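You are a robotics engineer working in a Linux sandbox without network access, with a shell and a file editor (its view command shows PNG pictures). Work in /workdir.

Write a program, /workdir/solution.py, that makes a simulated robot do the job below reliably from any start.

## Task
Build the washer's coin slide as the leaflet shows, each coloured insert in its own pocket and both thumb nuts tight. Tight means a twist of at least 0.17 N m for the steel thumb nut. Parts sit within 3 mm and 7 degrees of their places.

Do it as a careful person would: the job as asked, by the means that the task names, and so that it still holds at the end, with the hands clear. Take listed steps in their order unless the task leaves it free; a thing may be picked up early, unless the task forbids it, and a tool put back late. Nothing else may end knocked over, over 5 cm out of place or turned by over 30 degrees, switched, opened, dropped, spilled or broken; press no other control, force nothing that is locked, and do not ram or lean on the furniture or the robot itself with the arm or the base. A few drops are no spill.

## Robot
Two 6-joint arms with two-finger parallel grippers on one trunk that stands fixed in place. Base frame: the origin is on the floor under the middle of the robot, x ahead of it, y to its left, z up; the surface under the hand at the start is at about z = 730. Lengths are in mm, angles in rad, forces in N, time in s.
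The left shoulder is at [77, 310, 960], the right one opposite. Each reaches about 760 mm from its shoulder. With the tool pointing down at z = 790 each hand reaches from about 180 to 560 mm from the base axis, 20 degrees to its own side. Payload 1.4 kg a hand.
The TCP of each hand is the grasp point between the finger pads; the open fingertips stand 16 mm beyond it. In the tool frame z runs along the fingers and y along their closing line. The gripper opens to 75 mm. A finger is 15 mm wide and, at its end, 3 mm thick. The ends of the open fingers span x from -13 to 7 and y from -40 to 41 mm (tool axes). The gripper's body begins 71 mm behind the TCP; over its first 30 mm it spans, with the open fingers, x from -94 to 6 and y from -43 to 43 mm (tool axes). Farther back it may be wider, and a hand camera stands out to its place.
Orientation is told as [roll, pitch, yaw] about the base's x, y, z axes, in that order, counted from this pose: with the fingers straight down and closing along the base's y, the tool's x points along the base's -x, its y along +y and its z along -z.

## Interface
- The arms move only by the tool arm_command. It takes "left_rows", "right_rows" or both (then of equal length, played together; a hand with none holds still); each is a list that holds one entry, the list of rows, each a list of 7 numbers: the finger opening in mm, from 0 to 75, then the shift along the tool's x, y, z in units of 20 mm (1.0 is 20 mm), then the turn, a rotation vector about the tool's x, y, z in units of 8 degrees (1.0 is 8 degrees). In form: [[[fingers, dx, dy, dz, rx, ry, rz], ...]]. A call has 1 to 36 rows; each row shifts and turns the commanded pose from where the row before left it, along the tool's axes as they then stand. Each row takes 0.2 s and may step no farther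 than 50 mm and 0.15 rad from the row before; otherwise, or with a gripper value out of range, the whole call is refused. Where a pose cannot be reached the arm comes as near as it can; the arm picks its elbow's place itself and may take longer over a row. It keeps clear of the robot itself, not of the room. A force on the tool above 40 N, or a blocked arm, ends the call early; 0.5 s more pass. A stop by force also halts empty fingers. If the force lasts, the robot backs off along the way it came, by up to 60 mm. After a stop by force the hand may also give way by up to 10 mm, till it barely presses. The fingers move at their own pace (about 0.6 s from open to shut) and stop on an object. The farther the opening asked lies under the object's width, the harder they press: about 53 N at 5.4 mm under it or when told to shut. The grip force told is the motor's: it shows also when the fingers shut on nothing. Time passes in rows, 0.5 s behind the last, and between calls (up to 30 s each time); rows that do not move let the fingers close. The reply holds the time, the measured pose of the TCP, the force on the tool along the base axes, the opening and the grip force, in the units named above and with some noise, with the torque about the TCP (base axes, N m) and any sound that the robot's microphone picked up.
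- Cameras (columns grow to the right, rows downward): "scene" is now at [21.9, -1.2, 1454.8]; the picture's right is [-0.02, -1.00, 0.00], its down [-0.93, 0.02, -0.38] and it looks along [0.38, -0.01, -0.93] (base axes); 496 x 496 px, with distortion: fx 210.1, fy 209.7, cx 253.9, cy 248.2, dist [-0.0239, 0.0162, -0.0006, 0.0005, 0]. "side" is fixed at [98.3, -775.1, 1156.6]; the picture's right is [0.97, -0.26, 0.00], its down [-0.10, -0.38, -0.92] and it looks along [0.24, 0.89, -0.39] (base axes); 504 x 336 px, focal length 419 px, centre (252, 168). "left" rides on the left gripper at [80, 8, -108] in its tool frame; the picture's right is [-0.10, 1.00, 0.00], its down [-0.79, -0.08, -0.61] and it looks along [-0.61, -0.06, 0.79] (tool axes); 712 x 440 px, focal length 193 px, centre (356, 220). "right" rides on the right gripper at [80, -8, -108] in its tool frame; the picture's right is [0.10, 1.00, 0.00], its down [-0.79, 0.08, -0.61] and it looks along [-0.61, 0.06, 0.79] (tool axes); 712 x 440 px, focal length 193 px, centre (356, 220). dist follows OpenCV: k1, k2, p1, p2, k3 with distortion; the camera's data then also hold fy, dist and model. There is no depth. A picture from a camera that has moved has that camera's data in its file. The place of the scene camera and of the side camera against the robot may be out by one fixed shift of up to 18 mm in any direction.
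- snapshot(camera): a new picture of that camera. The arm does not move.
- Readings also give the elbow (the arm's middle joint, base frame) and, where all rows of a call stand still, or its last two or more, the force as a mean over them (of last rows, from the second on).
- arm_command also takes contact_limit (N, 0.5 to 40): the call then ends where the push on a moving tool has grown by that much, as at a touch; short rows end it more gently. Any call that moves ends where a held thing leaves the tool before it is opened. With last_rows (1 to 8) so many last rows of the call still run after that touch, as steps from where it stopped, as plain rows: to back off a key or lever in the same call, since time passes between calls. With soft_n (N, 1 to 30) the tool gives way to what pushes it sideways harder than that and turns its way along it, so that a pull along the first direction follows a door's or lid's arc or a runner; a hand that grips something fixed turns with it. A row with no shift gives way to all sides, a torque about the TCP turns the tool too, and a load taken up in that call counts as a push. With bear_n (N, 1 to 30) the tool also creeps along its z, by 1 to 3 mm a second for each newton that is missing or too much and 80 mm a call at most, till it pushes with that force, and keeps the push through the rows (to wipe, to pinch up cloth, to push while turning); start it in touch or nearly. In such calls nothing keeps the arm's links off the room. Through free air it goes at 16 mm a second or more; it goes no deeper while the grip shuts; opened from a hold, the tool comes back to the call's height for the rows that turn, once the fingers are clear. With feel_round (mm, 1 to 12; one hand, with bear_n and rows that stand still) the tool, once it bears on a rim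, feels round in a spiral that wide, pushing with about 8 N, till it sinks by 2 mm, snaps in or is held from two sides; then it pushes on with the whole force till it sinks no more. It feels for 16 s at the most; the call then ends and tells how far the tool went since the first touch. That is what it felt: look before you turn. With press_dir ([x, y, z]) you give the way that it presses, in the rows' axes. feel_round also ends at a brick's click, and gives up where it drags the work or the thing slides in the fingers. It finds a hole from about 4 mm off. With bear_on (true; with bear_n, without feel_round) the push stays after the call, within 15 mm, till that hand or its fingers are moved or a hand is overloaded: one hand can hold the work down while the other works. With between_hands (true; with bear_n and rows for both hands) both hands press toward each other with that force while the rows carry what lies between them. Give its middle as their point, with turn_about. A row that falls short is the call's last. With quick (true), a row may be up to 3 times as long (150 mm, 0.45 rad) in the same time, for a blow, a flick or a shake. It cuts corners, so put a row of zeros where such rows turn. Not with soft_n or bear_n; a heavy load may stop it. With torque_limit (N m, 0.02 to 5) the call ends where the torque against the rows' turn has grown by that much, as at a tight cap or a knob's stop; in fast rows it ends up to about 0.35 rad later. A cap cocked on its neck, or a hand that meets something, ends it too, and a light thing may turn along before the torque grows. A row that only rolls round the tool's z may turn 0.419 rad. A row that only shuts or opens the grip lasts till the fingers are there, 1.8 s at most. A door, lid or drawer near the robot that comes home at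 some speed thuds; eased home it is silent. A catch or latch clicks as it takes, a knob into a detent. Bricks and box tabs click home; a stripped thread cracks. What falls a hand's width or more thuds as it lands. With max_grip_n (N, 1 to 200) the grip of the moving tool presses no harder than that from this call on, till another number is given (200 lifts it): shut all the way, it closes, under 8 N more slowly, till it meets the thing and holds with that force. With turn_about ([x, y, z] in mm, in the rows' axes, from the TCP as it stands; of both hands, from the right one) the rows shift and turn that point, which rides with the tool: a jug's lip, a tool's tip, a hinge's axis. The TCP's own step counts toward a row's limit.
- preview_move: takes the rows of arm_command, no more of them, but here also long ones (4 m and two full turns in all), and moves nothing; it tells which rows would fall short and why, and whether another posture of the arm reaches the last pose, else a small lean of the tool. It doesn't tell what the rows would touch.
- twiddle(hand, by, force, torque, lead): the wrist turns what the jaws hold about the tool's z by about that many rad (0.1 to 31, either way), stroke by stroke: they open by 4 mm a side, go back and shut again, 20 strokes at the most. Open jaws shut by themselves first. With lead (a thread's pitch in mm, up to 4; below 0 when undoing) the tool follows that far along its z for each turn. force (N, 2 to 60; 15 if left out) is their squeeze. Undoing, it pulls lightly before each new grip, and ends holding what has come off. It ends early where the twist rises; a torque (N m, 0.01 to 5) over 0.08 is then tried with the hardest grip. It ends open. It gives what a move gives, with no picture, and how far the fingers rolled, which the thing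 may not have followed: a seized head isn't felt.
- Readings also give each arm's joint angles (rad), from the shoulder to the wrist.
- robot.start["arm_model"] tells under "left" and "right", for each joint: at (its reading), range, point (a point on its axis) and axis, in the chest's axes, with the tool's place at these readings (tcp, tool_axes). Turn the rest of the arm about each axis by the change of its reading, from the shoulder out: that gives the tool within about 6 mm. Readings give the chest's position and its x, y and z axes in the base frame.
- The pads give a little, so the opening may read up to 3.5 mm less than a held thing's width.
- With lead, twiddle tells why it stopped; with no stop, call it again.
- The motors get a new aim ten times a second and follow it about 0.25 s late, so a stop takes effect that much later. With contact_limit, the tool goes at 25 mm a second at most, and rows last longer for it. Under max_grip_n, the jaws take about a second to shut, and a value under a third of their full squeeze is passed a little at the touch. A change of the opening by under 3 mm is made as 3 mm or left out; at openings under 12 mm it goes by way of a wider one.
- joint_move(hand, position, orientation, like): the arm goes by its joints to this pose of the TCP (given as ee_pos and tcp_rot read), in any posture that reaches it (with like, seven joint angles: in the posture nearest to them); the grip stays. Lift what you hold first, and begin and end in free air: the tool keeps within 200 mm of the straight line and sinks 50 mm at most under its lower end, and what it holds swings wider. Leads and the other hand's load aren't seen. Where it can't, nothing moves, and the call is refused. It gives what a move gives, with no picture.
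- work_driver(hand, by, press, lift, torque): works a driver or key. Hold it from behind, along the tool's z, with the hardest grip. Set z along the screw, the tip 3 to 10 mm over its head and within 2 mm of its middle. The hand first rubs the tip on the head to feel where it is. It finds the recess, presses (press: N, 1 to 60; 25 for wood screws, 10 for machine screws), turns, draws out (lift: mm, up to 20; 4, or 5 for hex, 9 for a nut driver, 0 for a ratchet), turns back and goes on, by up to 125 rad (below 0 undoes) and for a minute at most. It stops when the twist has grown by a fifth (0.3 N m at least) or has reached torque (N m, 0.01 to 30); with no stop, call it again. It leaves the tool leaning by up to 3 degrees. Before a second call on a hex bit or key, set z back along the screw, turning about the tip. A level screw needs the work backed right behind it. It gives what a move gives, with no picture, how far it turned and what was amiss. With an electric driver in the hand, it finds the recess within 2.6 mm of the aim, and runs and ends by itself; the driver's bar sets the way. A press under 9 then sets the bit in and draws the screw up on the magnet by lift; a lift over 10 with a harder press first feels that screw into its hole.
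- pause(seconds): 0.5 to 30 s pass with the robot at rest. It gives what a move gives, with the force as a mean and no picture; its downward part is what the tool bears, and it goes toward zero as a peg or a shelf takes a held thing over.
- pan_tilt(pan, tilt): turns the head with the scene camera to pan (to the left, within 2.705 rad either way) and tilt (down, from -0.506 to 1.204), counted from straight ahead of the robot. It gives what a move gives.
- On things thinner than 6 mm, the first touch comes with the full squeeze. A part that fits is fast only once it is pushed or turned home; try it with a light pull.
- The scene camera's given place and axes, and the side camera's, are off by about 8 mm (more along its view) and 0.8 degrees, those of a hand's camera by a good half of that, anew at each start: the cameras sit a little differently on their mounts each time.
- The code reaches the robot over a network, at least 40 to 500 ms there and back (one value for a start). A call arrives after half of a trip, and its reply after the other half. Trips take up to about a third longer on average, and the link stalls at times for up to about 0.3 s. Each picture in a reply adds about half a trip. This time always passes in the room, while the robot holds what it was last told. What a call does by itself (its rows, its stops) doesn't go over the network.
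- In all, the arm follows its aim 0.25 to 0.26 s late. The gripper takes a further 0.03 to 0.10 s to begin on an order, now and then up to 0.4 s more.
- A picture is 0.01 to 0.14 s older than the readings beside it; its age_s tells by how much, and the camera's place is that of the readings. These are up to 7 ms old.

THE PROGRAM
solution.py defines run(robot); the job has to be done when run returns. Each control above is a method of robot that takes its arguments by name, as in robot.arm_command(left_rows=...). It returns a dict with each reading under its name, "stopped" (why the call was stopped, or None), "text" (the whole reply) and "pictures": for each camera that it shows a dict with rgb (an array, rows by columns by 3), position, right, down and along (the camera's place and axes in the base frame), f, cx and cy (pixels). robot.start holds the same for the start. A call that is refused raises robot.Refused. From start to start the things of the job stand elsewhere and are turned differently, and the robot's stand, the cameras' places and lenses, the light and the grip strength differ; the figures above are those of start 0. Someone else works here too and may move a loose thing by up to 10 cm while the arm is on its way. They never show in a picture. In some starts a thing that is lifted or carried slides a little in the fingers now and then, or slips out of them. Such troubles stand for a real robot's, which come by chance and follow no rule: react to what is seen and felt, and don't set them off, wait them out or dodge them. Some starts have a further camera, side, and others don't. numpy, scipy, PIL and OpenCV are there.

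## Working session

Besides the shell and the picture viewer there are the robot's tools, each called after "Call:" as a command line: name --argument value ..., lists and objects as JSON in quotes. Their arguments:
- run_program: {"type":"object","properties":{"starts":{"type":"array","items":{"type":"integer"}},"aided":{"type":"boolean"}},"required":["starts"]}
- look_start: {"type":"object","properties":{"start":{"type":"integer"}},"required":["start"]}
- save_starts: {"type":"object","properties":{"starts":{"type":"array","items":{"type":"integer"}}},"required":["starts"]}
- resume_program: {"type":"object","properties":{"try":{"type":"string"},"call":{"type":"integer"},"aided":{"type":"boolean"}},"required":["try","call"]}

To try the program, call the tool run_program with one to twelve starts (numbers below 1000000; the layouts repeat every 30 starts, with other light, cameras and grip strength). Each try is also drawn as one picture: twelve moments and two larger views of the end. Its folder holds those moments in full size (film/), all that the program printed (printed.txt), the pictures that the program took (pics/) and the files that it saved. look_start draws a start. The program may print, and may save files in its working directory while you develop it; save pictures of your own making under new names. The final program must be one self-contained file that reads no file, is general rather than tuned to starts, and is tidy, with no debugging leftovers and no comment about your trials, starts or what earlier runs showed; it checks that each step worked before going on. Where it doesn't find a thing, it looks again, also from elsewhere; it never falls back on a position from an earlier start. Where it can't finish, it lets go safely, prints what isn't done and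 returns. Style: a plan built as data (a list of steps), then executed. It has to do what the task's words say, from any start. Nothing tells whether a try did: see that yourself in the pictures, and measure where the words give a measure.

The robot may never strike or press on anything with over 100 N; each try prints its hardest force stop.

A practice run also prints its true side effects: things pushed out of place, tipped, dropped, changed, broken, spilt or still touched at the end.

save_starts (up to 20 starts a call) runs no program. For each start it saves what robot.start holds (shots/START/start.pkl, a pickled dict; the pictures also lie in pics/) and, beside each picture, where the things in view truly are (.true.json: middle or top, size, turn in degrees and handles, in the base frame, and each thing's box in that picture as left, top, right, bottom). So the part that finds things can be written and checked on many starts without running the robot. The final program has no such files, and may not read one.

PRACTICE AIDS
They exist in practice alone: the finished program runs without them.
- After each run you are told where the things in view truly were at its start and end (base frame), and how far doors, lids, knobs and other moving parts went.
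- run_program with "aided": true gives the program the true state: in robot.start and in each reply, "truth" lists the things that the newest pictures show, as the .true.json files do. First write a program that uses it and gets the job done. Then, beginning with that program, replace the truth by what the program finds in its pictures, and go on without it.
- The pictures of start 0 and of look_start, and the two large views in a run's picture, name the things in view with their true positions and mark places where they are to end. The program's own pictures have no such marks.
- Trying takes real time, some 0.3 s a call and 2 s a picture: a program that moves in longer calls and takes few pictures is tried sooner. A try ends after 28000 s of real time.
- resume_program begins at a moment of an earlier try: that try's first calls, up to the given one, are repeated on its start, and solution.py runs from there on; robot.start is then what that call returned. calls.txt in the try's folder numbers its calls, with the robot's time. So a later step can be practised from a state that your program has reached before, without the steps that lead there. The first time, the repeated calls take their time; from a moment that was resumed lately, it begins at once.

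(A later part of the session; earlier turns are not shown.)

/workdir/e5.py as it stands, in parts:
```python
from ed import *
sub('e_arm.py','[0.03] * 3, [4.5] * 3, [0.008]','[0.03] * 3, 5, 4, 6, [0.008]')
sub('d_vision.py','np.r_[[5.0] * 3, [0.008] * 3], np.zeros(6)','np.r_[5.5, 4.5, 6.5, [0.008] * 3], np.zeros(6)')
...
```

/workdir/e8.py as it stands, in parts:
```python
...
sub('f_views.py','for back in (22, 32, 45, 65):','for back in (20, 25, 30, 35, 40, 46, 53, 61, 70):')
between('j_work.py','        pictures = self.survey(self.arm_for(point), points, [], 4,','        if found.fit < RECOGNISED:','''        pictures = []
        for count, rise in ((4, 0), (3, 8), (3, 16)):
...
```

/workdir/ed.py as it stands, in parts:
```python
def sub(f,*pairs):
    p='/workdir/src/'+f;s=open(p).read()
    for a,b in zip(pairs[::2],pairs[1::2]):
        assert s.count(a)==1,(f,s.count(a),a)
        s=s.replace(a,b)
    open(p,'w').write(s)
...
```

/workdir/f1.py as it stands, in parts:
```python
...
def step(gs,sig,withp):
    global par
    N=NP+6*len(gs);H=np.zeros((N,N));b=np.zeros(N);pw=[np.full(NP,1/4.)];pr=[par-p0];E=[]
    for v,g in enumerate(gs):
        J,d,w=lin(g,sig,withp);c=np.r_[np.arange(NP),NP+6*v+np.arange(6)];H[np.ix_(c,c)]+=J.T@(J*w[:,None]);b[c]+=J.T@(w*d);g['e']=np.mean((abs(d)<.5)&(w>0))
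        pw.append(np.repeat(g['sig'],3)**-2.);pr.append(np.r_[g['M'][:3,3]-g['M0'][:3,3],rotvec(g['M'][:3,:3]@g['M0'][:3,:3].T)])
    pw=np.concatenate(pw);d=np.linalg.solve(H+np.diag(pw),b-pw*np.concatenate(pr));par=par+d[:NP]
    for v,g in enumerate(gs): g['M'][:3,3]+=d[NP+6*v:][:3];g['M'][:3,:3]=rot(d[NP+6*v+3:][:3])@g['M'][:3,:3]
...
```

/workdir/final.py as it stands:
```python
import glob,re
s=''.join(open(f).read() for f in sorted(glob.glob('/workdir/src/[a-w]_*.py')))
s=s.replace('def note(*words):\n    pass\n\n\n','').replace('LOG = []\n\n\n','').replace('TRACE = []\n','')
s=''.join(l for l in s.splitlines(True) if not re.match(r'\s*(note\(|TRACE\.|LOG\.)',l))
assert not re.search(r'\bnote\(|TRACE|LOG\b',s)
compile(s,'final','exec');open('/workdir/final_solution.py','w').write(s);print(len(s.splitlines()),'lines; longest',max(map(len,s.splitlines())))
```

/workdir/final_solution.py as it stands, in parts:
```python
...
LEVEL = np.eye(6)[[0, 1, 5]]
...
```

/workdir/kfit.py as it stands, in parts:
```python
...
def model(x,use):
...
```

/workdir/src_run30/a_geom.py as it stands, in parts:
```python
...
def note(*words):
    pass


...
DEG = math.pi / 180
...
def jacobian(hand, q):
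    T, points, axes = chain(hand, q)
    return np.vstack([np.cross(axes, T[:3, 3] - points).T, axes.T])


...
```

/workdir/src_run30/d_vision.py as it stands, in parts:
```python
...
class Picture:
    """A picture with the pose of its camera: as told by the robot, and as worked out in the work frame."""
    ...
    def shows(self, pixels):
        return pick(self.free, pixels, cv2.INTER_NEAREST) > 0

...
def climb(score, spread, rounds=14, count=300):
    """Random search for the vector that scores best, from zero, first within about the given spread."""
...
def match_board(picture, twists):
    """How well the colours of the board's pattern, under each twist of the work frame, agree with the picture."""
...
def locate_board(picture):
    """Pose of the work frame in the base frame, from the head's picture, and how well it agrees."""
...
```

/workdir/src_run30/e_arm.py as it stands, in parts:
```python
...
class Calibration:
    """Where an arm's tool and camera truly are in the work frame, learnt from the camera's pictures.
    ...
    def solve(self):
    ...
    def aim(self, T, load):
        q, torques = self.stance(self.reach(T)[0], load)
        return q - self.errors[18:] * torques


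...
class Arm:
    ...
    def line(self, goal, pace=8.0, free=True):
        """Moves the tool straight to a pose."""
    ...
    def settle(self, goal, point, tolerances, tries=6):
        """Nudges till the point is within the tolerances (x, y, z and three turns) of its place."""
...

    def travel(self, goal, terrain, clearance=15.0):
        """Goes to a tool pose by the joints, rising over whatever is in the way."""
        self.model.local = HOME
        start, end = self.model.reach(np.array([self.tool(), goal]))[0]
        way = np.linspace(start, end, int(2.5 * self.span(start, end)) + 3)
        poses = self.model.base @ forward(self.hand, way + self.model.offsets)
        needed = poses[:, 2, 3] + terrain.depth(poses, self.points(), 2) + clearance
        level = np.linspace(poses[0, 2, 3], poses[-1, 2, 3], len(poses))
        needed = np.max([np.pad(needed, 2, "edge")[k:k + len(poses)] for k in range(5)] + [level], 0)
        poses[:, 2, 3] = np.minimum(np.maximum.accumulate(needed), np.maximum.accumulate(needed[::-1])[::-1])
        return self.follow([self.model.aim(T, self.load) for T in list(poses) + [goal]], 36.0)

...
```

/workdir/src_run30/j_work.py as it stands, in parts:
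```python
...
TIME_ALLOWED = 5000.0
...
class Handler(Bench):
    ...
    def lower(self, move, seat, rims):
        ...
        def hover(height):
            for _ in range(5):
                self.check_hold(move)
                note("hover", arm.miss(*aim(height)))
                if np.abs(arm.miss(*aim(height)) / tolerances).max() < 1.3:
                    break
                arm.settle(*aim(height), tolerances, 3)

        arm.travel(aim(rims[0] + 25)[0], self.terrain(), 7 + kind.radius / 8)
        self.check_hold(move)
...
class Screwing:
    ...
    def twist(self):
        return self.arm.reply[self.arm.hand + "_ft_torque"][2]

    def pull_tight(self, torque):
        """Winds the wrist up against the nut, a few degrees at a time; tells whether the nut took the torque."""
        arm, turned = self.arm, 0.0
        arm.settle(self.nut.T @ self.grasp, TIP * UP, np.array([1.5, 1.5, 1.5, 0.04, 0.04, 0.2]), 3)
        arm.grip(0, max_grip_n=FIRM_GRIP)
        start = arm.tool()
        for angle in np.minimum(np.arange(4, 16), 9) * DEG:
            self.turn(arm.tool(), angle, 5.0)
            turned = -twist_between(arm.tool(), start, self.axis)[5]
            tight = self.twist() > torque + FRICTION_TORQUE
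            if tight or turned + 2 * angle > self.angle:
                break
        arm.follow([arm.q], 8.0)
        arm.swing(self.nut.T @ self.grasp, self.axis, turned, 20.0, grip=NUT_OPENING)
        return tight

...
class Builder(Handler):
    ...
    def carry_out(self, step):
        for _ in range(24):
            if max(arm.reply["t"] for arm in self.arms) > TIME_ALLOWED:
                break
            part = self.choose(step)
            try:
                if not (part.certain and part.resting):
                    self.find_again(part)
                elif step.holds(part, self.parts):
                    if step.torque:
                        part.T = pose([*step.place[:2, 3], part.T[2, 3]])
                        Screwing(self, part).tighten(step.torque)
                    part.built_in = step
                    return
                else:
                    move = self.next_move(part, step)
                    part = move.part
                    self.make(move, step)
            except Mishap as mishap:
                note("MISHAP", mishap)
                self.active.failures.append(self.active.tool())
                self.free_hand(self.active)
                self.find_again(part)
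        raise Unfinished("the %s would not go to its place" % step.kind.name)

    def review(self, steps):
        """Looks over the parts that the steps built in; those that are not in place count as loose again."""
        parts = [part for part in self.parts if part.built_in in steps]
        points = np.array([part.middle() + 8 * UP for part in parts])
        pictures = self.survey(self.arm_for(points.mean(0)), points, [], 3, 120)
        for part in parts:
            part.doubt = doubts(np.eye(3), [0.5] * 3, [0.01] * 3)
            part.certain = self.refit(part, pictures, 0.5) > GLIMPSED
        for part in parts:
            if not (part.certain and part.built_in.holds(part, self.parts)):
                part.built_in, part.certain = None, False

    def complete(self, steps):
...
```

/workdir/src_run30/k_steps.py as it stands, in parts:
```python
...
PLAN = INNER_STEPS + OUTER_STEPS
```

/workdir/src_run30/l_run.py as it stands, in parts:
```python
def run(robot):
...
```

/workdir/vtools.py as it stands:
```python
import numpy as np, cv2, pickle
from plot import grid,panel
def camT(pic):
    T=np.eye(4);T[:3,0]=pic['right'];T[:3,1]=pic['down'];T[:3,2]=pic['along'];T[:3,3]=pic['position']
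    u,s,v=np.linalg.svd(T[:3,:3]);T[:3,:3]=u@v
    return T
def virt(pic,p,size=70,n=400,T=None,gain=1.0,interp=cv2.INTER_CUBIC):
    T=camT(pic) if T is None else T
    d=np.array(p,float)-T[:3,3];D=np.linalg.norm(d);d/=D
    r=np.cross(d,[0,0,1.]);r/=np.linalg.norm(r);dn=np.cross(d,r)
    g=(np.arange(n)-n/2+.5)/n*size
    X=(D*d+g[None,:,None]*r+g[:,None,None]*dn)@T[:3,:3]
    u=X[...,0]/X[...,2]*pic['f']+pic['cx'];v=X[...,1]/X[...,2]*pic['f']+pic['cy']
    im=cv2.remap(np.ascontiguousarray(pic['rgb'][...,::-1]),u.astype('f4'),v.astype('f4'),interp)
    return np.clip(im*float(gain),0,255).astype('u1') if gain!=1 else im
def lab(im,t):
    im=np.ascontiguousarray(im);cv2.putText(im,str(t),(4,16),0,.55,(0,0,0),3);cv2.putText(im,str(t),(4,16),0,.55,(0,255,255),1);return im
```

```bash
cd /workdir; sed -n 1,40p src/a_geom.py; cat src/h_bench.py
```

```text
import copy
import itertools
import math
from functools import lru_cache
from itertools import product

import numpy as np
import cv2
from scipy.spatial.transform import Rotation


class Mishap(Exception):
    """A part is not where it was thought to be."""


class Unfinished(Exception):
    """The job can't go on."""


def note(*words):
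    pass


# ---------------------------------------------------------------- poses

DEG = math.pi / 180
UP = np.array([0.0, 0.0, 1.0])
HOME = np.eye(4)
LEVEL = np.eye(6)[[0, 1, 5]]
TOOL_DOWN = np.diag([-1.0, 1.0, -1.0])


def rot(vector):
    return cv2.Rodrigues(np.asarray(vector, float))[0]


def rotvec(matrix):
    return Rotation.from_matrix(matrix).as_rotvec()




# ---------------------------------------------------------------- what is known of the bench

SCATTER = (-260.0, 170.0, -410.0, 380.0)
NEAR_TABLE = (-260.0, 200.0, -560.0, 540.0)
SEARCH_ORDER = [COVER, CARRIER, PLATE, BLUE, GREEN, SPRING, YELLOW, RATCHET, BLACK, ROLLER, NUT]
SURPRISE = np.diag(np.r_[[6.0] * 3, [0.012] * 3] ** 2)
LABEL_OUTLINES = [raised(rectangle(*label[:4]), label[4]) for label in LABELS]
FIXTURE_HEIGHTS = height_map([(FIXTURE, HOME)])
BARE = Terrain(FIXTURE_HEIGHTS)
UNEXPLORED = [(Shape(50.0).box(*SCATTER, 0, 45, edges=()), HOME)]
UNEXPLORED += [(LEAFLET, pose([135, y, TABLE_Z])) for y in (-80, 80)]


def spots(bounds, step, height):
    """A grid of points at a height over the fixture."""
    points = np.array(list(product(np.arange(*bounds[:2], step), np.arange(*bounds[2:], step), [height])), float)
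    points[:, 2] += FIXTURE_HEIGHTS[cells(points)]
    return points


LOG = []


def overlap(a, b):
    return any(p.kind.shape.holds(apply(inv(p.T) @ q.T, 0.7 * q.kind.points + 0.3 * q.kind.middle), -1).any()
               for p, q in ((a, b), (b, a)))


class Bench:
    """The arms, the parts and the pictures of them, all in the work frame."""

    def __init__(self, robot, plan):
        self.robot, self.plan = robot, plan
        self.arms = [Arm(robot, hand) for hand in SIDE]
        self.parts, self.phantoms, self.pictures, self.obstacles = [], [], [], UNEXPLORED
        self.active, self.base, self.printed = None, HOME, []

    def bodies(self, *left_out):
        return [(FIXTURE, HOME)] + [part.body() for part in self.parts if part.resting and part not in left_out]

    def loose(self):
        return [part for part in self.parts if not part.built_in]

    def terrain(self, *left_out):
        deck = (DECK, self.base @ pose([4, 0, 2]))
        return Terrain(height_map(self.bodies(*left_out)[1:] + self.obstacles + [deck], FIXTURE_HEIGHTS))

    def park(self, arm):
        """Takes an arm out to its own side."""
        place = pose([230, 480 * SIDE[arm.hand], 960], tool_turn(0.8 * SIDE[arm.hand]))
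        arm.travel(arm.model.base @ place, self.terrain(), 40)
        self.active = None

    def arm_for(self, point):
        return self.arms[int(apply(inv(self.base), point)[1] < 0)]

    def use(self, arm):
        """Only one arm is over the board at a time."""
        if self.active not in (None, arm):
            self.park(self.active)
        self.active = arm

    def find_board(self, data):
        board, agreement = locate_board(Picture(data))
        self.base = inv(board)
        for arm in self.arms:
            arm.model = Calibration(arm.hand, board)
        return agreement

    def localise(self, arm, picture, caution=2.0):
        """Fits a picture's camera to the fixture, and lets the arm's calibration learn from it."""
        expected, doubt = arm.model.expect(picture.stance)
        robot = [(gripper_shape(picture.opening), inv(arm.model.mount)), (DECK, inv(expected) @ arm.model.base @ pose([8, 0, 0]))]
        picture.mask(robot + ([(arm.held.kind.shape, arm.held.in_view)] if arm.held else []), 4)
        best = 0.3, expected, None
        for handicap, wide in ((0, caution * doubt), (0.08, caution * doubt + SURPRISE)):
            picture.pose = expected
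            rough_camera_pose(picture, wide)
            H, b, fit = align_camera(picture, [(FIXTURE, HOME)], self.bodies()[1:], expected, wide)
            best = max(best, (fit - handicap, picture.pose, (H, b)), key=lambda x: x[0])
            if fit > 0.85 * arm.usual_fit:
                break
        (picture.fit, picture.pose, equations), picture.thin_edges = best, None
        picture.mask(robot, 2)
        if equations:
            arm.model.learn(picture, *equations)

    def tour(self, arm, views):
        self.use(arm)
        terrain, pictures, arm.opening = self.terrain(), [], FULL_OPENING
        for view in views:
            arm.travel(view, terrain, 30)
            pictures.append(arm.snapshot())
        return pictures

    def calibrate(self, arm):
        """Shows the fixture to an arm's camera from several postures."""
        features = np.vstack([spots(PLINTH, 35, 3), spots(BOARD, 110, 3)])
        pictures = []
        for lowest in (165, 190, 150):
            pictures += self.tour(arm, choose_views(arm, self.terrain(), features, None, 5, lowest))
            twist, H, _ = locate_fingers(pictures, CAMERA_MOUNT[arm.hand], FULL_OPENING)
            for _ in range(3):
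                arm.model = Calibration(arm.hand, arm.model.board, (twist, H))
                for k in RANDOM.permutation(len(pictures)):
                    self.localise(arm, pictures[k], 3.0)
                fits = np.sort([picture.fit for picture in pictures])
                if fits[len(fits) // 4] > 0.45:
                    arm.usual_fit = np.median(fits)
                    return pictures
        raise Unfinished("the %s hand's camera did not recognise the housing" % arm.hand)

    def undone(self, steps):
        return [step for step in steps if not any(part.built_in is step for part in self.parts)]

    def seats(self, kind):
        return [T for step in self.undone(self.plan) if step.kind is kind for T in step.seats(self.parts)]

    def missing(self):
        missing = sorted((step.kind for step in self.plan), key=SEARCH_ORDER.index)
        for part in self.parts:
            missing.remove(part.kind)
        return missing

    def admit(self, found, least):
        """Takes the best of the found parts for those that are missing."""
        for part in sorted(found, key=lambda p: -p.fit):
            doubted = sum(kind is part.kind and np.linalg.norm(point - part.middle()) < 10 for kind, point in self.phantoms)
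            clash = any(overlap(part, other) for other in self.loose())
            if part.kind in self.missing() and part.fit > least + 0.1 * doubted and not clash:
                self.parts.append(part)

    def discover(self, bounds, pictures, hints):
        """Searches a region of the pictures for the parts that are missing, more thoroughly the second time."""
        found = []
        for printed, reach, spare in ((self.printed + LABEL_OUTLINES, 16, 7), (self.printed, 23, 16)):
            wanted, clues = self.missing(), None
            for kind in dict.fromkeys(wanted):
                terrain = self.terrain()
                clues = clues or Clues(pictures, bounds, self.bodies(), printed, terrain)
                places = [point for other, point in hints if other is kind] + list(clues.places(kind, terrain))
                for k, point in enumerate(places[:wanted.count(kind) + spare]):
                    closeup = Closeup(kind, best_pictures(pictures, point, terrain, 6), point,
                                      reach * max(1, kind.radius / 40), self.bodies(), terrain, self.seats(kind))
                    part = closeup.search()
                    if part.fit > 0.1:
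                        found.append(closeup.either_way(part))
                    LOG.append((kind, point, k, part))
                    self.admit([p for p in found if p.kind is kind], max(0.42 - 0.025 * k, 0.3))
                    if kind not in self.missing():
                        break
                if kind.weight:
                    clues = None
            self.admit(found, 0.25)
        self.admit(found, 0.15)

    def survey(self, arm, points, known, count, lowest):
        """New pictures of the points, from places that add to the known pictures."""
        pictures = self.tour(arm, choose_views(arm, self.terrain(), points, known, count, lowest))
        for picture in pictures:
            self.localise(arm, picture)
        return pictures

    def balance_colours(self, arm, pictures):
        """Colours are judged against the board's wood, as the same camera shows it."""
        points = spots(BOARD, 12, 0)
        points = points[~inside(points, PLINTH, -10)]
        arm.wood += np.median(np.vstack([p.tints(p.project(points)[p.shows(p.project(points))]) for p in pictures]), 0)

    def explore(self):
        """Finds the board, calibrates the arms and looks for the parts.

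        The plate is looked at again when its turn comes, as a jolt makes it lean in its holder."""
        self.find_board(self.robot.start["pictures"]["scene"])
        for arm in self.arms:
            self.park(arm)
        self.find_board(self.robot.snapshot(camera="scene")["pictures"]["scene"])
        for arm in self.arms:
            pictures, points = self.calibrate(arm), spots(SCATTER, 30, 12)
            points = points[points[:, 1] * SIDE[arm.hand] > -60]
            pictures += self.survey(arm, points, self.pictures + pictures, 7, 105)
            for picture in pictures:
                self.localise(arm, picture)
            self.balance_colours(arm, pictures)
            self.pictures += pictures
        self.base = pose(sum(arm.model.errors[:3] for arm in self.arms) * [1 / 3, 1 / 2, 0]) @ self.base
        leaflet = locate_leaflet(self.pictures)
        self.obstacles = [(LEAFLET, leaflet)]
        self.printed += [apply(leaflet, LEAFLET.solids[0][1]), raised(rectangle(-600, TABLE[0], -900, 900), TABLE_Z)]
        self.discover(SCATTER, self.pictures, [(PLATE, np.r_[HOLDER, 21])])
        for part in self.parts:
            standing = part.T[2, 2] > 0.99 and part.middle()[2] > 6
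            part.certain = part.fit > 0.33 and (standing or not part.kind.lookalikes) and part.kind is not PLATE

    def audit(self, pictures):
        """Forgets the loose parts that new pictures show to be gone."""
        for part in self.loose():
            near = [p for p in pictures if np.linalg.norm(p.pose[:3, 3] - part.middle()) < 240]
            closeup = Closeup(part.kind, best_pictures(near, part.middle(), BARE, 4), part.middle(), 8,
                              self.bodies(part), BARE, [])
            if sum(outline.share for outline in closeup.outlines(part.T)) > 0.8:
                if closeup.align(part.T, doubts(np.eye(3), [1] * 3, [1 / part.kind.radius] * 3)).fit < 0.35 * part.fit:
                    note("gone", part.kind.name, part.middle())
                    self.parts.remove(part)

    def search_region(self, bounds):
        """Looks at a region afresh, for the parts that are missing."""
        points, pictures = spots(bounds, 25, 12), []
        sides, lowest = apply(inv(self.base), points)[:, 1], 88 + 0.4 * max(kind.radius for kind in self.missing())
        for arm in sorted(self.arms, key=lambda arm: arm is not self.active):
            own = points[sides * SIDE[arm.hand] > -60]
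            if (sides * SIDE[arm.hand] > 0).mean() > 0.25:
                pictures += self.survey(arm, own, pictures, 3 + len(own) // 60, lowest)
        self.audit(pictures)
        seats = [(kind, apply(T, kind.middle)) for kind in set(self.missing()) for T in self.seats(kind)]
        self.discover(bounds, pictures, [(kind, point) for kind, point in seats if inside(point, bounds)])
        note("searched", np.array(bounds), [k.name for k in self.missing()])
```

```bash
cd /workdir; cat src/f_views.py; grep -n "^def \|^class " src/g_find.py src/d_vision.py; grep -n -A22 "^def is_at" src/*.py | cut -d- -f3-
```

```text
# ---------------------------------------------------------------- choosing where to look from

def behind_deck(eyes, points, terrain):
    """Which of the lines from the eyes down to the points are cut by the edge of the robot's deck, or graze it."""
    rises = eyes - points
    passing = points + rises * np.minimum((DECK_TOP - BOARD_HEIGHT - points[..., 2:]) / np.maximum(rises[..., 2:], 1), 1)
    return terrain.levels[2][cells(passing)] > passing[..., 2]


def sight_lines(cameras, points, sample, terrain, near=170):
    """Direction from each camera to each point, and how sharply it shows there (0 where it is hidden)."""
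    rays = (points - cameras[:, None, :3, 3]).astype(np.float32)
    local = rays @ cameras[:, :3, :3].astype(np.float32)
    distance = np.linalg.norm(rays, axis=2)
    visible = sample.shows(sample.pixels(local)) & (local[..., 2] > 0.5 * distance)
    visible &= ~behind_deck(cameras[:, None, :3, 3].astype(np.float32), points.astype(np.float32), terrain)
    directions = rays / distance[..., None]
    for back in (20, 25, 30, 35, 40, 46, 53, 61, 70):
        passing = points.astype(np.float32) - back * directions
        visible &= terrain.heights[cells(passing)] < passing[..., 2]
    return directions, visible * np.clip(-1.6 * directions[..., 2], 0, 1) / np.maximum(distance / near, 1) ** 3


def choose_views(arm, terrain, points, pictures, count, lowest):
    """Tool poses whose pictures add most to what the given ones show of the points.

    With no list of pictures, each view is to show all the points, well within its frame."""
    foot, poses = arm.model.foot, []
    low, high = points[:, :2].min(0) - [160, 110], points[:, :2].max(0) + [20, 110]
    turns = np.array([tool_turn(yaw, tilt) for yaw, tilt in product((-1.4, -0.7, 0, 0.7, 1.4), (-0.3, 0.05, 0.4, 0.7))])
    for x, y, z in product(np.arange(low[0], high[0], 40), np.arange(low[1], high[1], 40), (lowest, lowest + 45)):
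        poses.append(np.tile(pose([x, y, z]), (len(turns), 1, 1)))
        poses[-1][:, :3, :3] = rz(math.atan2(y - foot[1], x - foot[0])) @ turns
    poses = np.concatenate(poses)
    q, room = arm.model.reach(poses)
    good = (room > 0.12) & (q[:, 0] < 1.0) & (q[:, 2] < 2.65)
    good[good] = terrain.depth(poses[good], gripper_points(FULL_OPENING, arm.hand), 2) < -0.4 * lowest
    good[good] = ~meets_body(arm.hand, forward(arm.hand, q[good]), FULL_OPENING, BODY_MARGIN + 6)
    poses, q = poses[good], q[good]
    if not len(poses):
        return []
    sample = Picture(arm.robot.start["pictures"][arm.hand])
    sample.mask([(gripper_shape(FULL_OPENING), inv(arm.model.mount))], 40 if pictures is None else 16)
    near = min(170, 1.6 * lowest)
    directions, sharpness = sight_lines(poses @ arm.model.mount, points, sample, terrain, near)
    known = np.tile(0.03 * np.eye(3), (len(points), 1, 1))

    def take_in(d, s):
        known[:] += s[:, None, None] * (np.eye(3) - d[:, :, None] * d[:, None, :])

    for picture in pictures or []:
        take_in(*(x[0] for x in sight_lines(picture.pose[None], points, picture, terrain, near)))
    chosen = []
    for _ in range(count):
        doubt = np.linalg.inv(known).astype(np.float32)
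        along = (directions.swapaxes(0, 1) @ doubt * directions.swapaxes(0, 1)).sum(2).T
        gain = np.log1p(sharpness * (np.trace(doubt, axis1=1, axis2=2) - along)).sum(1)
        novelty = np.min([np.linalg.norm(q - q[k], axis=1) for k in chosen] + [np.full(len(q), 1.5)], 0)
        chosen.append((gain * (novelty + (0.3 if pictures is None else 3)) * (novelty > 0.2)).argmax())
        if pictures is not None:
            take_in(directions[chosen[-1]], sharpness[chosen[-1]])
    ordered, last = [], arm.q
    while chosen:
        ordered.append(chosen.pop(np.abs(q[chosen] - last).max(1).argmin()))
        last = q[ordered[-1]]
    return list(poses[ordered])
src/g_find.py:8:def locate_leaflet(pictures):
src/g_find.py:37:def best_pictures(pictures, point, terrain, count):
src/g_find.py:49:def clearances(kind, T, heights):
src/g_find.py:54:def offset_from(part, T):
src/g_find.py:62:def is_at(part, T):
src/g_find.py:67:def apart(part, T):
src/g_find.py:72:def levelled(kind, T):
src/g_find.py:85:def off_edges(picture, bodies):
src/g_find.py:96:class Closeup:
src/g_find.py:263:def loose_edges(picture, bodies, printed):
src/g_find.py:273:class Clues:
src/d_vision.py:5:class Picture:
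src/d_vision.py:76:def fill(image, picture, corners, margin, nearest=8.0):
src/d_vision.py:86:def pick(image, pixels, interpolation=cv2.INTER_LINEAR):
src/d_vision.py:96:class Outline:
src/d_vision.py:137:def nearest_edge(rgb, pixels, normal, along, spread):
src/d_vision.py:156:def edge_equations(sightings, pivot, spread):
src/d_vision.py:164:def spreads(widest):
src/d_vision.py:169:def align_camera(picture, bodies, others, expected, doubt):
src/d_vision.py:182:def smoothed(image, blur):
src/d_vision.py:186:def repainted(picture, shape, T):
src/d_vision.py:197:def shading_misfit(picture, shape, T, band):
src/d_vision.py:212:def climb(score, spread, rounds=14, count=300):
src/d_vision.py:224:def twisted(points, twists, pivot):
src/d_vision.py:232:def inside(points, bounds, margin=0.0):
src/d_vision.py:237:def board_pattern():
src/d_vision.py:247:def match_board(picture, twists):
src/d_vision.py:260:def locate_board(picture):
src/d_vision.py:269:def pixel_doubt(picture, doubt):
src/d_vision.py:273:def rough_camera_pose(picture, doubt):
src/d_vision.py:295:def locate_fingers(pictures, mount, opening):
src/g_find.py:62:def is_at(part, T):
    distance, angle = offset_from(part, T)
    return distance < 2.8 and angle < 6.5 * DEG


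def apart(part, T):
    distance, angle = offset_from(part, T)
    return distance + 0.8 * part.kind.radius * angle


def levelled(kind, T):
    """The nearest pose in which the part could lie on a level surface."""
    up = T[2, :3]
    if kind.is_round:
        out = unit([up[0] + 1e-9, up[1], 0])
        options = [UP, -UP] + [rest[2, 2] * UP + math.hypot(*rest[2, :2]) * out for rest, _ in kind.rests]
    else:
        options = np.vstack([np.eye(3), -np.eye(3)])
    nearest = T[:3, :3] @ max(options, key=lambda v: v @ up)
    axis = np.cross(nearest, UP)
    return nudged(T, np.r_[0, 0, 0, unit(axis) * math.asin(np.linalg.norm(axis))], apply(T, kind.middle))
```

```bash
cd /workdir; cat > t88.py <<'E'
from lib import *
import re
out=[]
for r in sorted(glob.glob('runs/02[6-9]_*')+glob.glob('runs/030_*')):
    try: d=pickle.load(open(r+'/log.pkl','rb'))
    except Exception: continue
    for l in open(r+'/notes.txt'):
        w=l.split()
        if len(w)<2 or not w[0].isdigit(): continue
        if w[1]=='MOVE': hand='left' if ' left ' in l else 'right';k0=w[0];kind=w[3];final='True True' in l
        elif w[1]=='hover':
            m=np.array([float(x) for x in re.findall(r'-?\d+\.\d',l)]);m[3:]*=DEG
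            q=np.array(d['calls'][int(w[0])-2][1][hand+'_joint angles'])[[0,1,3,4,5,6]]
            B=d['models'][hand=='right']['base'][:3,:3]
            J=np.kron(np.eye(2),B)@jacobian(hand,q+d['models'][hand=='right']['offsets'])
            out.append((r[5:],k0,kind,final,int(w[0]),q[2],np.abs(np.linalg.solve(J,m)).max()))
x=np.array([o[-1] for o in out]);print(len(x),[(t,(x>t).sum()) for t in (.05,.08,.1,.12,.15,.2)])
import collections
print(collections.Counter(o[:4] for o in out if o[-1]>.12))
print([(o[4],round(o[-1],2)) for o in out if o[:2]==('030_start4','226')])
print([(o[4],round(o[-1],2)) for o in out if o[:2]==('030_start4','1113')])
E
export OMP_NUM_THREADS=1 OPENBLAS_NUM_THREADS=1; python t88.py
```

```text
1601 [(0.05, np.int64(151)), (0.08, np.int64(108)), (0.1, np.int64(89)), (0.12, np.int64(77)), (0.15, np.int64(57)), (0.2, np.int64(41))]
Counter({('030_start4', '226', 'roller', True): 32, ('027_start39', '848', 'plate', True): 21, ('028_start36', '281', 'spring', True): 8, ('028_start60', '281', 'spring', True): 8, ('026_start18', '375', 'insert', True): 4, ('028_start33', '596', 'insert', True): 1, ('028_start33', '824', 'plate', True): 1, ('028_start36', '395', 'insert', True): 1, ('028_start43', '627', 'insert', True): 1})
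[(239, np.float64(0.01)), (242, np.float64(0.03)), (246, np.float64(0.01)), (250, np.float64(0.02)), (254, np.float64(0.05)), (258, np.float64(0.09)), (262, np.float64(0.11)), (266, np.float64(0.16)), (270, np.float64(0.2)), (277, np.float64(0.36)), (281, np.float64(0.44)), (285, np.float64(0.58)), (289, np.float64(2.38)), (293, np.float64(3.75)), (300, np.float64(2.56)), (304, np.float64(3.51)), (308, np.float64(4.23)), (312, np.float64(1.32)), (316, np.float64(1.1)), (323, np.float64(1.17)), (327, np.float64(1.1)), (331, np.float64(0.93)), (335, np.float64(0.86)), (339, np.float64(0.83)), (346, np.float64(0.47)), (350, np.float64(0.42)), (354, np.float64(0.37)), (358, np.float64(0.41)), (362, np.float64(0.34)), (369, np.float64(0.32)), (373, np.float64(0.29)), (377, np.float64(0.24)), (381, np.float64(0.27)), (385, np.float64(0.25)), (392, np.float64(0.35)), (396, np.float64(0.41)), (400, np.float64(0.41)), (404, np.float64(0.37)), (408, np.float64(0.29))]
[(1127, np.float64(0.01)), (1131, np.float64(0.01)), (1133, np.float64(0.01)), (1137, np.float64(0.03)), (1141, np.float64(0.03)), (1145, np.float64(0.02)), (1149, np.float64(0.02)), (1155, np.float64(0.06)), (1159, np.float64(0.05)), (1163, np.float64(0.05)), (1167, np.float64(0.05)), (1171, np.float64(0.05)), (1178, np.float64(0.04)), (1182, np.float64(0.04)), (1186, np.float64(0.07)), (1190, np.float64(0.07)), (1194, np.float64(0.06)), (1198, np.float64(0.07)), (1202, np.float64(0.07)), (1209, np.float64(0.07)), (1213, np.float64(0.07)), (1217, np.float64(0.05)), (1221, np.float64(0.05)), (1225, np.float64(0.05)), (1228, np.float64(0.04))]
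```

```bash
cd /workdir; cat ed.py; python - <<'E'
from ed import sub
sub('e_arm.py','''    def travel(self, goal, terrain, clearance=15.0):
''','''    def strayed(self, goal):
        """Whether nudges have walked the joints away from the goal's posture, as they can with the arm stretched."""
        return np.abs(self.model.aim(goal, self.load) - self.q).max() > 0.09

    def travel(self, goal, terrain, clearance=15.0):
''')
sub('j_work.py','''                    break
                arm.settle(*aim(height), tolerances, 3)
''','''                    break
                if arm.strayed(aim(height)[0]):
                    arm.line(aim(height + 2)[0], 4.0)
                arm.settle(*aim(height), tolerances, 3)
''')
sub('j_work.py','''            if max(arm.reply["t"] for arm in self.arms) > TIME_ALLOWED:
''','''            if self.clock() > TIME_ALLOWED:
''')
sub('j_work.py','''                    part.built_in = step
                    return
''','''                    part.built_in = step
                    return self.report("the %s is in place" % step.kind.name)
''')
sub('j_work.py','''                note("MISHAP", mishap)
''','''                note("MISHAP", mishap)
                self.report("%s; trying again" % mishap)
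''')
sub('j_work.py','''            if tight or turned + 2 * angle > self.angle:
                break
''','''            if tight:
                self.handler.report("the nut holds against %.2f N m" % self.twist())
            if tight or turned + 2 * angle > self.angle:
                break
''')
sub('j_work.py','''                part.built_in, part.certain = None, False
''','''                self.report("the %s needs a closer look" % part.kind.name)
                part.built_in, part.certain = None, False
''')
sub('h_bench.py','''    def bodies(self, *left_out):
''','''    def clock(self):
        return max(arm.reply["t"] for arm in self.arms)

    def report(self, news):
        print("%4.0f s: %s" % (self.clock(), news))

    def bodies(self, *left_out):
''')
sub('h_bench.py','''        board, agreement = locate_board(Picture(data))
''','''        board = locate_board(Picture(data))
''')
sub('h_bench.py','''            arm.model = Calibration(arm.hand, board)
        return agreement
''','''            arm.model = Calibration(arm.hand, board)
''')
sub('a_geom.py','''import copy
import itertools
import math
from functools import lru_cache
from itertools import product

import numpy as np
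import cv2
''','''"""Builds the washer's coin slide as its leaflet shows.

The job is a list of steps, PLAN, near the end of this file; run() carries it out. The head camera finds the board.
Each hand's camera is then fitted to the board and the housing, which tells where the soft arms truly are, and the
parts are found by fitting their shapes to the pictures. Each part is picked up, turned over on the board if it has
to be, felt into its seat and looked at there before the next step begins.
"""
import copy
import itertools
import math
from functools import lru_cache
from itertools import product

import cv2
import numpy as np
''')
E
sed -n 255,268p src/d_vision.py; cat src/c_parts.py
```

```text
def sub(f,*pairs):
    p='/workdir/src/'+f;s=open(p).read()
    for a,b in zip(pairs[::2],pairs[1::2]):
        assert s.count(a)==1,(f,s.count(a),a)
        s=s.replace(a,b)
    open(p,'w').write(s)
def between(f,a,b,new):
    """replace from a up to (not including) b; b None = end"""
    p='/workdir/src/'+f;s=open(p).read();assert s.count(a)==1,(f,a);i=s.index(a);j=len(s) if b is None else s.index(b,i+1)
    open(p,'w').write(s[:i]+new+s[j:])
    a, b = (x - (weight * x).sum(1, keepdims=True) for x in (seen[..., :2], expected))
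    agreement = (weight * a * b).sum(1) / np.sqrt((weight * a * a).sum(1) * (weight * b * b).sum(1) + 1e-9)
    return agreement @ [0.7, 0.3] * np.minimum(seen[..., 2].mean(1) * 5, 1)


def locate_board(picture):
    """Pose of the work frame in the base frame, from the head's picture, and how well it agrees."""
    picture.pose = pose([-480, 0, -BOARD_HEIGHT]) @ picture.told
    grid = np.array(list(product(range(-200, 201, 25), range(-350, 351, 25), [0], [0], [0], (-0.2, 0, 0.2))), float)
    best = grid[np.concatenate([match_board(picture, part) for part in np.array_split(grid, 6)]).argmax()]
    step, agreement = climb(lambda v: match_board(picture, best + v @ LEVEL), [15, 15, 0.08], 8, 120)
    return pose([480, 0, BOARD_HEIGHT]) @ nudged(np.eye(4), best + step @ LEVEL, np.zeros(3)), agreement




# ---------------------------------------------------------------- the parts
# A part's frame has its origin under its middle, and z up as it is built in; round parts have z along their axis.

QUARTER = math.pi / 2


class Kind:
    """A sort of part.

    tint: mean and spread of its redness, blueness and brightness against the board's wood.
    rests: the ways in which it lies, each with the range of headings that look different.
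    grips: pairs of faces to hold it by: the axis across them, their block, and points for the pads to aim at.
    flips: half turns that change nothing. lookalikes: turns that change little.
    weight: in N, where it counts, with the x of the point of balance."""

    def __init__(self, name, shape, tint, rests, grips, flips=(), lookalikes=(), weight=(0, 0), is_round=False,
                 middle=None):
        self.name, self.shape, self.tint, self.rests = name, shape, np.reshape(tint, (2, 3)), rests
        self.grips, (self.weight, self.balance), self.is_round = grips, weight, is_round
        self.points = shape.skin()
        self.middle = (self.points.min(0) + self.points.max(0)) / 2 if middle is None else middle
        self.radius = np.linalg.norm(self.points - self.middle, axis=1).max()
        self.lookalikes = [self.about_middle(turn) for turn in lookalikes]
        spins = np.arange(24 if is_round else 1) * 15 * DEG
        self.symmetries = np.array([self.about_middle(turn @ rz(a)) for turn in (np.eye(3), *flips) for a in spins])

    def about_middle(self, turn):
        return pose(self.middle - turn @ self.middle, turn)

    def likeness(self, tints):
        """From 0 to 1: how well tints (..., 3) agree with the kind's."""
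        return 1 / (1 + (((tints - self.tint[0]) / self.tint[1]) ** 2).sum(-1) / 6) ** 2


class Part:
    """One part, where it is, and how sure that is (the covariance of a twist about its middle).

    origin: where it was last taken from. built_in: the step that it has served.
    in_view, as_gripped: its pose in the camera's axes while it is held, now and at first."""

    def __init__(self, kind, T, doubt=None, fit=0.0):
        self.kind, self.T, self.doubt, self.fit, self.edge_fit, self.lead = kind, T, doubt, fit, fit, 1.0
        self.resting, self.certain, self.inspected = True, False, False
        self.origin, self.built_in, self.in_view, self.as_gripped = T, None, None, None

    def body(self):
        return self.kind.shape, self.T

    def middle(self):
        return apply(self.T, self.kind.middle)


def roller_shape():
    return Shape(2.5).post(0, 0, 9, 0, 18).ring(0, 0, 3.7, 18).ring(0, 0, 3.7, 0, -1)


def carrier_shape():
    shape = Shape(3.5).box(-101, 101, -29, 29, 0, 12.8, chamfer=1.5).box(87.8, 101, -23.1, 23.1, 12.8, 33.6)
    shape.rim(-90.8, -77.1, -7, 7, 12.8).rim(-67, -15, -6.64, 6.64, 12.8)
    for x, y in product((7, 53), (-19, 0, 19)):
        shape.rim(x - 13.5, x + 13.5, y - 4.6, y + 4.6, 12.8)
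    return shape


def ratchet_shape():
    """Of the teeth's ridges, only the outer two stand out in a picture."""
    shape = Shape(2.5).box(-25.5, 25.5, -6, 6, 0, 18, chamfer=1.5, edges=("low", "side"))
    for side, (x, z) in product((-1, 1), ((25.5, 18), (21, 21))):
        shape.line(np.array([side * x, -6, z]), np.array([side * x, 6, z]), UP, np.array([side, 0, 0]))
    for x in range(-21, 22, 6):
        ends = [np.array([[x - 3, y, 18], [x, y, 21], [x + 3, y, 18]], float) for y in (-6, 6)]
        shape.solid(*ends, ())
        for end, k in product(ends, (0, 2)):
            shape.line(end[k], end[1], unit([0, end[0, 1], 0]), unit([k - 1, 0, 1]))
    return shape


def insert_shape(slotted):
    shape = Shape(2.0).box(-13, 13, -4, 4, 0, 27, chamfer=1.5)
    return shape.rim(-11.5, 11.5, -1.35, 1.35, 27) if slotted else shape


def cover_shape():
    shape = Shape(4.0).box(-71, 71, -50, 50, 0, 6).box(-39, 12.8, -8, 8, 6, 26).rim(-35.1, 8.9, -3.05, 3.05, 26)
    return shape.ring(26, 40, 3.75, 6).ring(26, -40, 3.75, 6)


def nut_shape():
    shape = Shape(2.5).post(0, 0, 7, 0, 5.6).post(0, 0, 12.3, 5.6, 16.3).ring(0, 0, 2.6, 16.3).ring(0, 0, 2.6, 0, -1)
    for rib in raised(circle(0, 0, 12.3, 10), 0):
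        shape.line(rib + 5.6 * UP, rib + 16.3 * UP, unit(rib), unit(rib), 0)
    return shape


def along(axis, *places):
    return [place * np.eye(3)[axis] for place in places]


UPRIGHT, ON_FACE, ON_SIDE, ON_HEAD = np.eye(3), rx(QUARTER), ry(QUARTER), rx(math.pi)
HALF_TURN = [rz(math.pi)]
QUARTER_TURNS = [ry(k * QUARTER) for k in (1, 2, 3)]
INSERT_BLOCK, PLATE_BLOCK = (-13, 13, -4, 4, 1.5, 27), (-21.5, 21.5, -2.5, 2.5, 0, 42)

ROLLER = Kind("guide roller", roller_shape(), [-0.15, 0.25, 0.0, 0.06, 0.08, 0.2], [(UPRIGHT, 0), (ON_SIDE, math.pi)],
              [(1, (-3.5, 3.5, -9, 9, 0, 18), along(2, 9, 12)), (2, (-7, 7, -7, 7, 0, 18), along(2, 9))],
              flips=[ON_HEAD], is_round=True)
CARRIER = Kind("coin carrier", carrier_shape(), [-0.16, 0.2, -0.3, 0.1, 0.15, 0.5], [(UPRIGHT, 2 * math.pi)],
               [(0, (87.8, 101, -23.1, 23.1, 12.8, 33.6), [(94.4, y, 21) for y in (0, 4, -4)]),
                (1, (-101, 101, -29, 29, 1.5, 12.8), [(x, 0, 6) for x in (10, 14, 6, 18, 2)])],
               lookalikes=HALF_TURN, weight=(1.9, 12))
RATCHET = Kind("ratchet bar", ratchet_shape(), [0.08, -0.45, -0.65, 0.1, 0.18, 0.38],
               [(UPRIGHT, math.pi), (ON_FACE, 2 * math.pi)],
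               [(axis, (-25.5, 25.5, -6, 6, 1.5, 18.5), along(2, 11, 15, 7)) for axis in (1, 0)],
               flips=HALF_TURN, lookalikes=[ON_HEAD])
SPRING = Kind("return spring", Shape(2.5).post(0, 0, 7.5, 0, 43), [0.5, 0.14, -0.9, 0.2, 0.15, 0.3], [(ON_SIDE, math.pi)],
              [(1, (-3.5, 3.5, -7.5, 7.5, 0, 43), along(2, 21.5, 26, 32)),
               (2, (-6, 6, -6, 6, 0, 43), [(0, 0, 21.5), (3.5, 0, 21.5)])],
              flips=[ON_HEAD], is_round=True)
INSERTS = YELLOW, BLUE, GREEN, BLACK = [
    Kind(name + " insert", insert_shape(name != "black"), tint, [(UPRIGHT, math.pi), (ON_FACE, QUARTER)],
         [(0, INSERT_BLOCK, along(2, 19, 14, 23)), (1, INSERT_BLOCK, along(2, 19, 14, 23)),
          (2, (-13, 13, -4, 4, 0, 27), along(2, 13.5))], flips=HALF_TURN, lookalikes=QUARTER_TURNS)
    for name, tint in (("yellow", [0.05, -0.8, -0.4, 0.1, 0.2, 0.35]), ("blue", [-0.33, 0.65, -0.8, 0.15, 0.17, 0.35]),
                       ("green", [-0.6, -0.14, -0.55, 0.15, 0.15, 0.35]),
                       ("black", [-0.06, 0.12, -1.15, 0.11, 0.14, 0.35]))]
COVER = Kind("chute cover", cover_shape(), [-0.44, 0.55, -0.1, 0.1, 0.1, 0.3], [(UPRIGHT, 2 * math.pi)],
             [(0, (-39, 12.8, -8, 8, 6, 26), [(-13.1, 0, 16)]), (1, (-39, 12.8, -8, 8, 6, 26), [(-2, 0, 16)])],
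             lookalikes=HALF_TURN, weight=(1.3, -2))
NUT = Kind("thumb nut", nut_shape(), [-0.11, 0.18, -0.42, 0.11, 0.18, 0.45],
           [(UPRIGHT, 0), (ON_HEAD, 0), (ON_SIDE, 2 * math.pi), (ry(46.6 * DEG), 2 * math.pi)],
           [(1, (-4.5, 4.5, -12.3, 12.3, 5.6, 16.3), along(2, 11)), (2, (-5, 5, -5, 5, 0, 16.3), along(2, 8.15))],
           lookalikes=[ON_HEAD], is_round=True, middle=11 * UP)
PLATE = Kind("price plate", Shape(2.5).box(*PLATE_BLOCK), [-0.05, 0.14, -0.15, 0.1, 0.12, 0.3],
             [(rz(-math.pi), math.pi), (ON_FACE, QUARTER)],
             [(1, PLATE_BLOCK, along(2, 30, 35)), (2, PLATE_BLOCK, along(2, 21)), (0, PLATE_BLOCK, along(2, 30, 35, 12))],
             lookalikes=QUARTER_TURNS)
PRICE_LETTERING = np.array(list(product(range(-16, 17), [0], range(28, 37))))
```

```bash
cd /workdir; python - <<'E'
from ed import sub
sub('d_vision.py','''from the head's picture, and how well it agrees."""''','''from the head's picture."""''',
'''    step, agreement = climb(lambda v: match_board(picture, best + v @ LEVEL), [15, 15, 0.08], 8, 120)
''','''    step = climb(lambda v: match_board(picture, best + v @ LEVEL), [15, 15, 0.08], 8, 120)[0]
''','''best + step @ LEVEL, np.zeros(3)), agreement''','''best + step @ LEVEL, np.zeros(3))''')
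E
python final.py; python names.py; awk 'length>125' final_solution.py | wc -l; awk 'length>120' final_solution.py | wc -l; awk 'length>125' final_solution.py; grep -n "#" final_solution.py | grep -v "# -----"; python -m pyflakes final_solution.py 2>&1 | head
```

```text
2528 lines; longest 131
undefined {'EXTRA'}
unused {'__init__', '__getattr__'}
unknown attrs set()
3
17
        robot = [(gripper_shape(picture.opening), inv(arm.model.mount)), (DECK, inv(expected) @ arm.model.base @ pose([8, 0, 0]))]
        return Closeup(part.kind, pictures, part.middle(), 14, self.bodies(part), terrain, self.seats(part.kind), colour_weight)
            pictures += self.survey(self.arm_for(point), points, pictures, count, rise + 20 + 0.8 * kind.radius + max(point[2], 0))
330:# The work frame has its origin on the board, midway between the two studs; x points away from the robot.
379:# Along a finger: z, x of its back edge, x of its front face, thickness.
498:# A part's frame has its origin under its middle, and z up as it is built in; round parts have z along their axis.
1056:# Friction stops each joint short of its command, by a lag that grows with the torque that the joint bears.
python3.13: No module named pyflakes
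```

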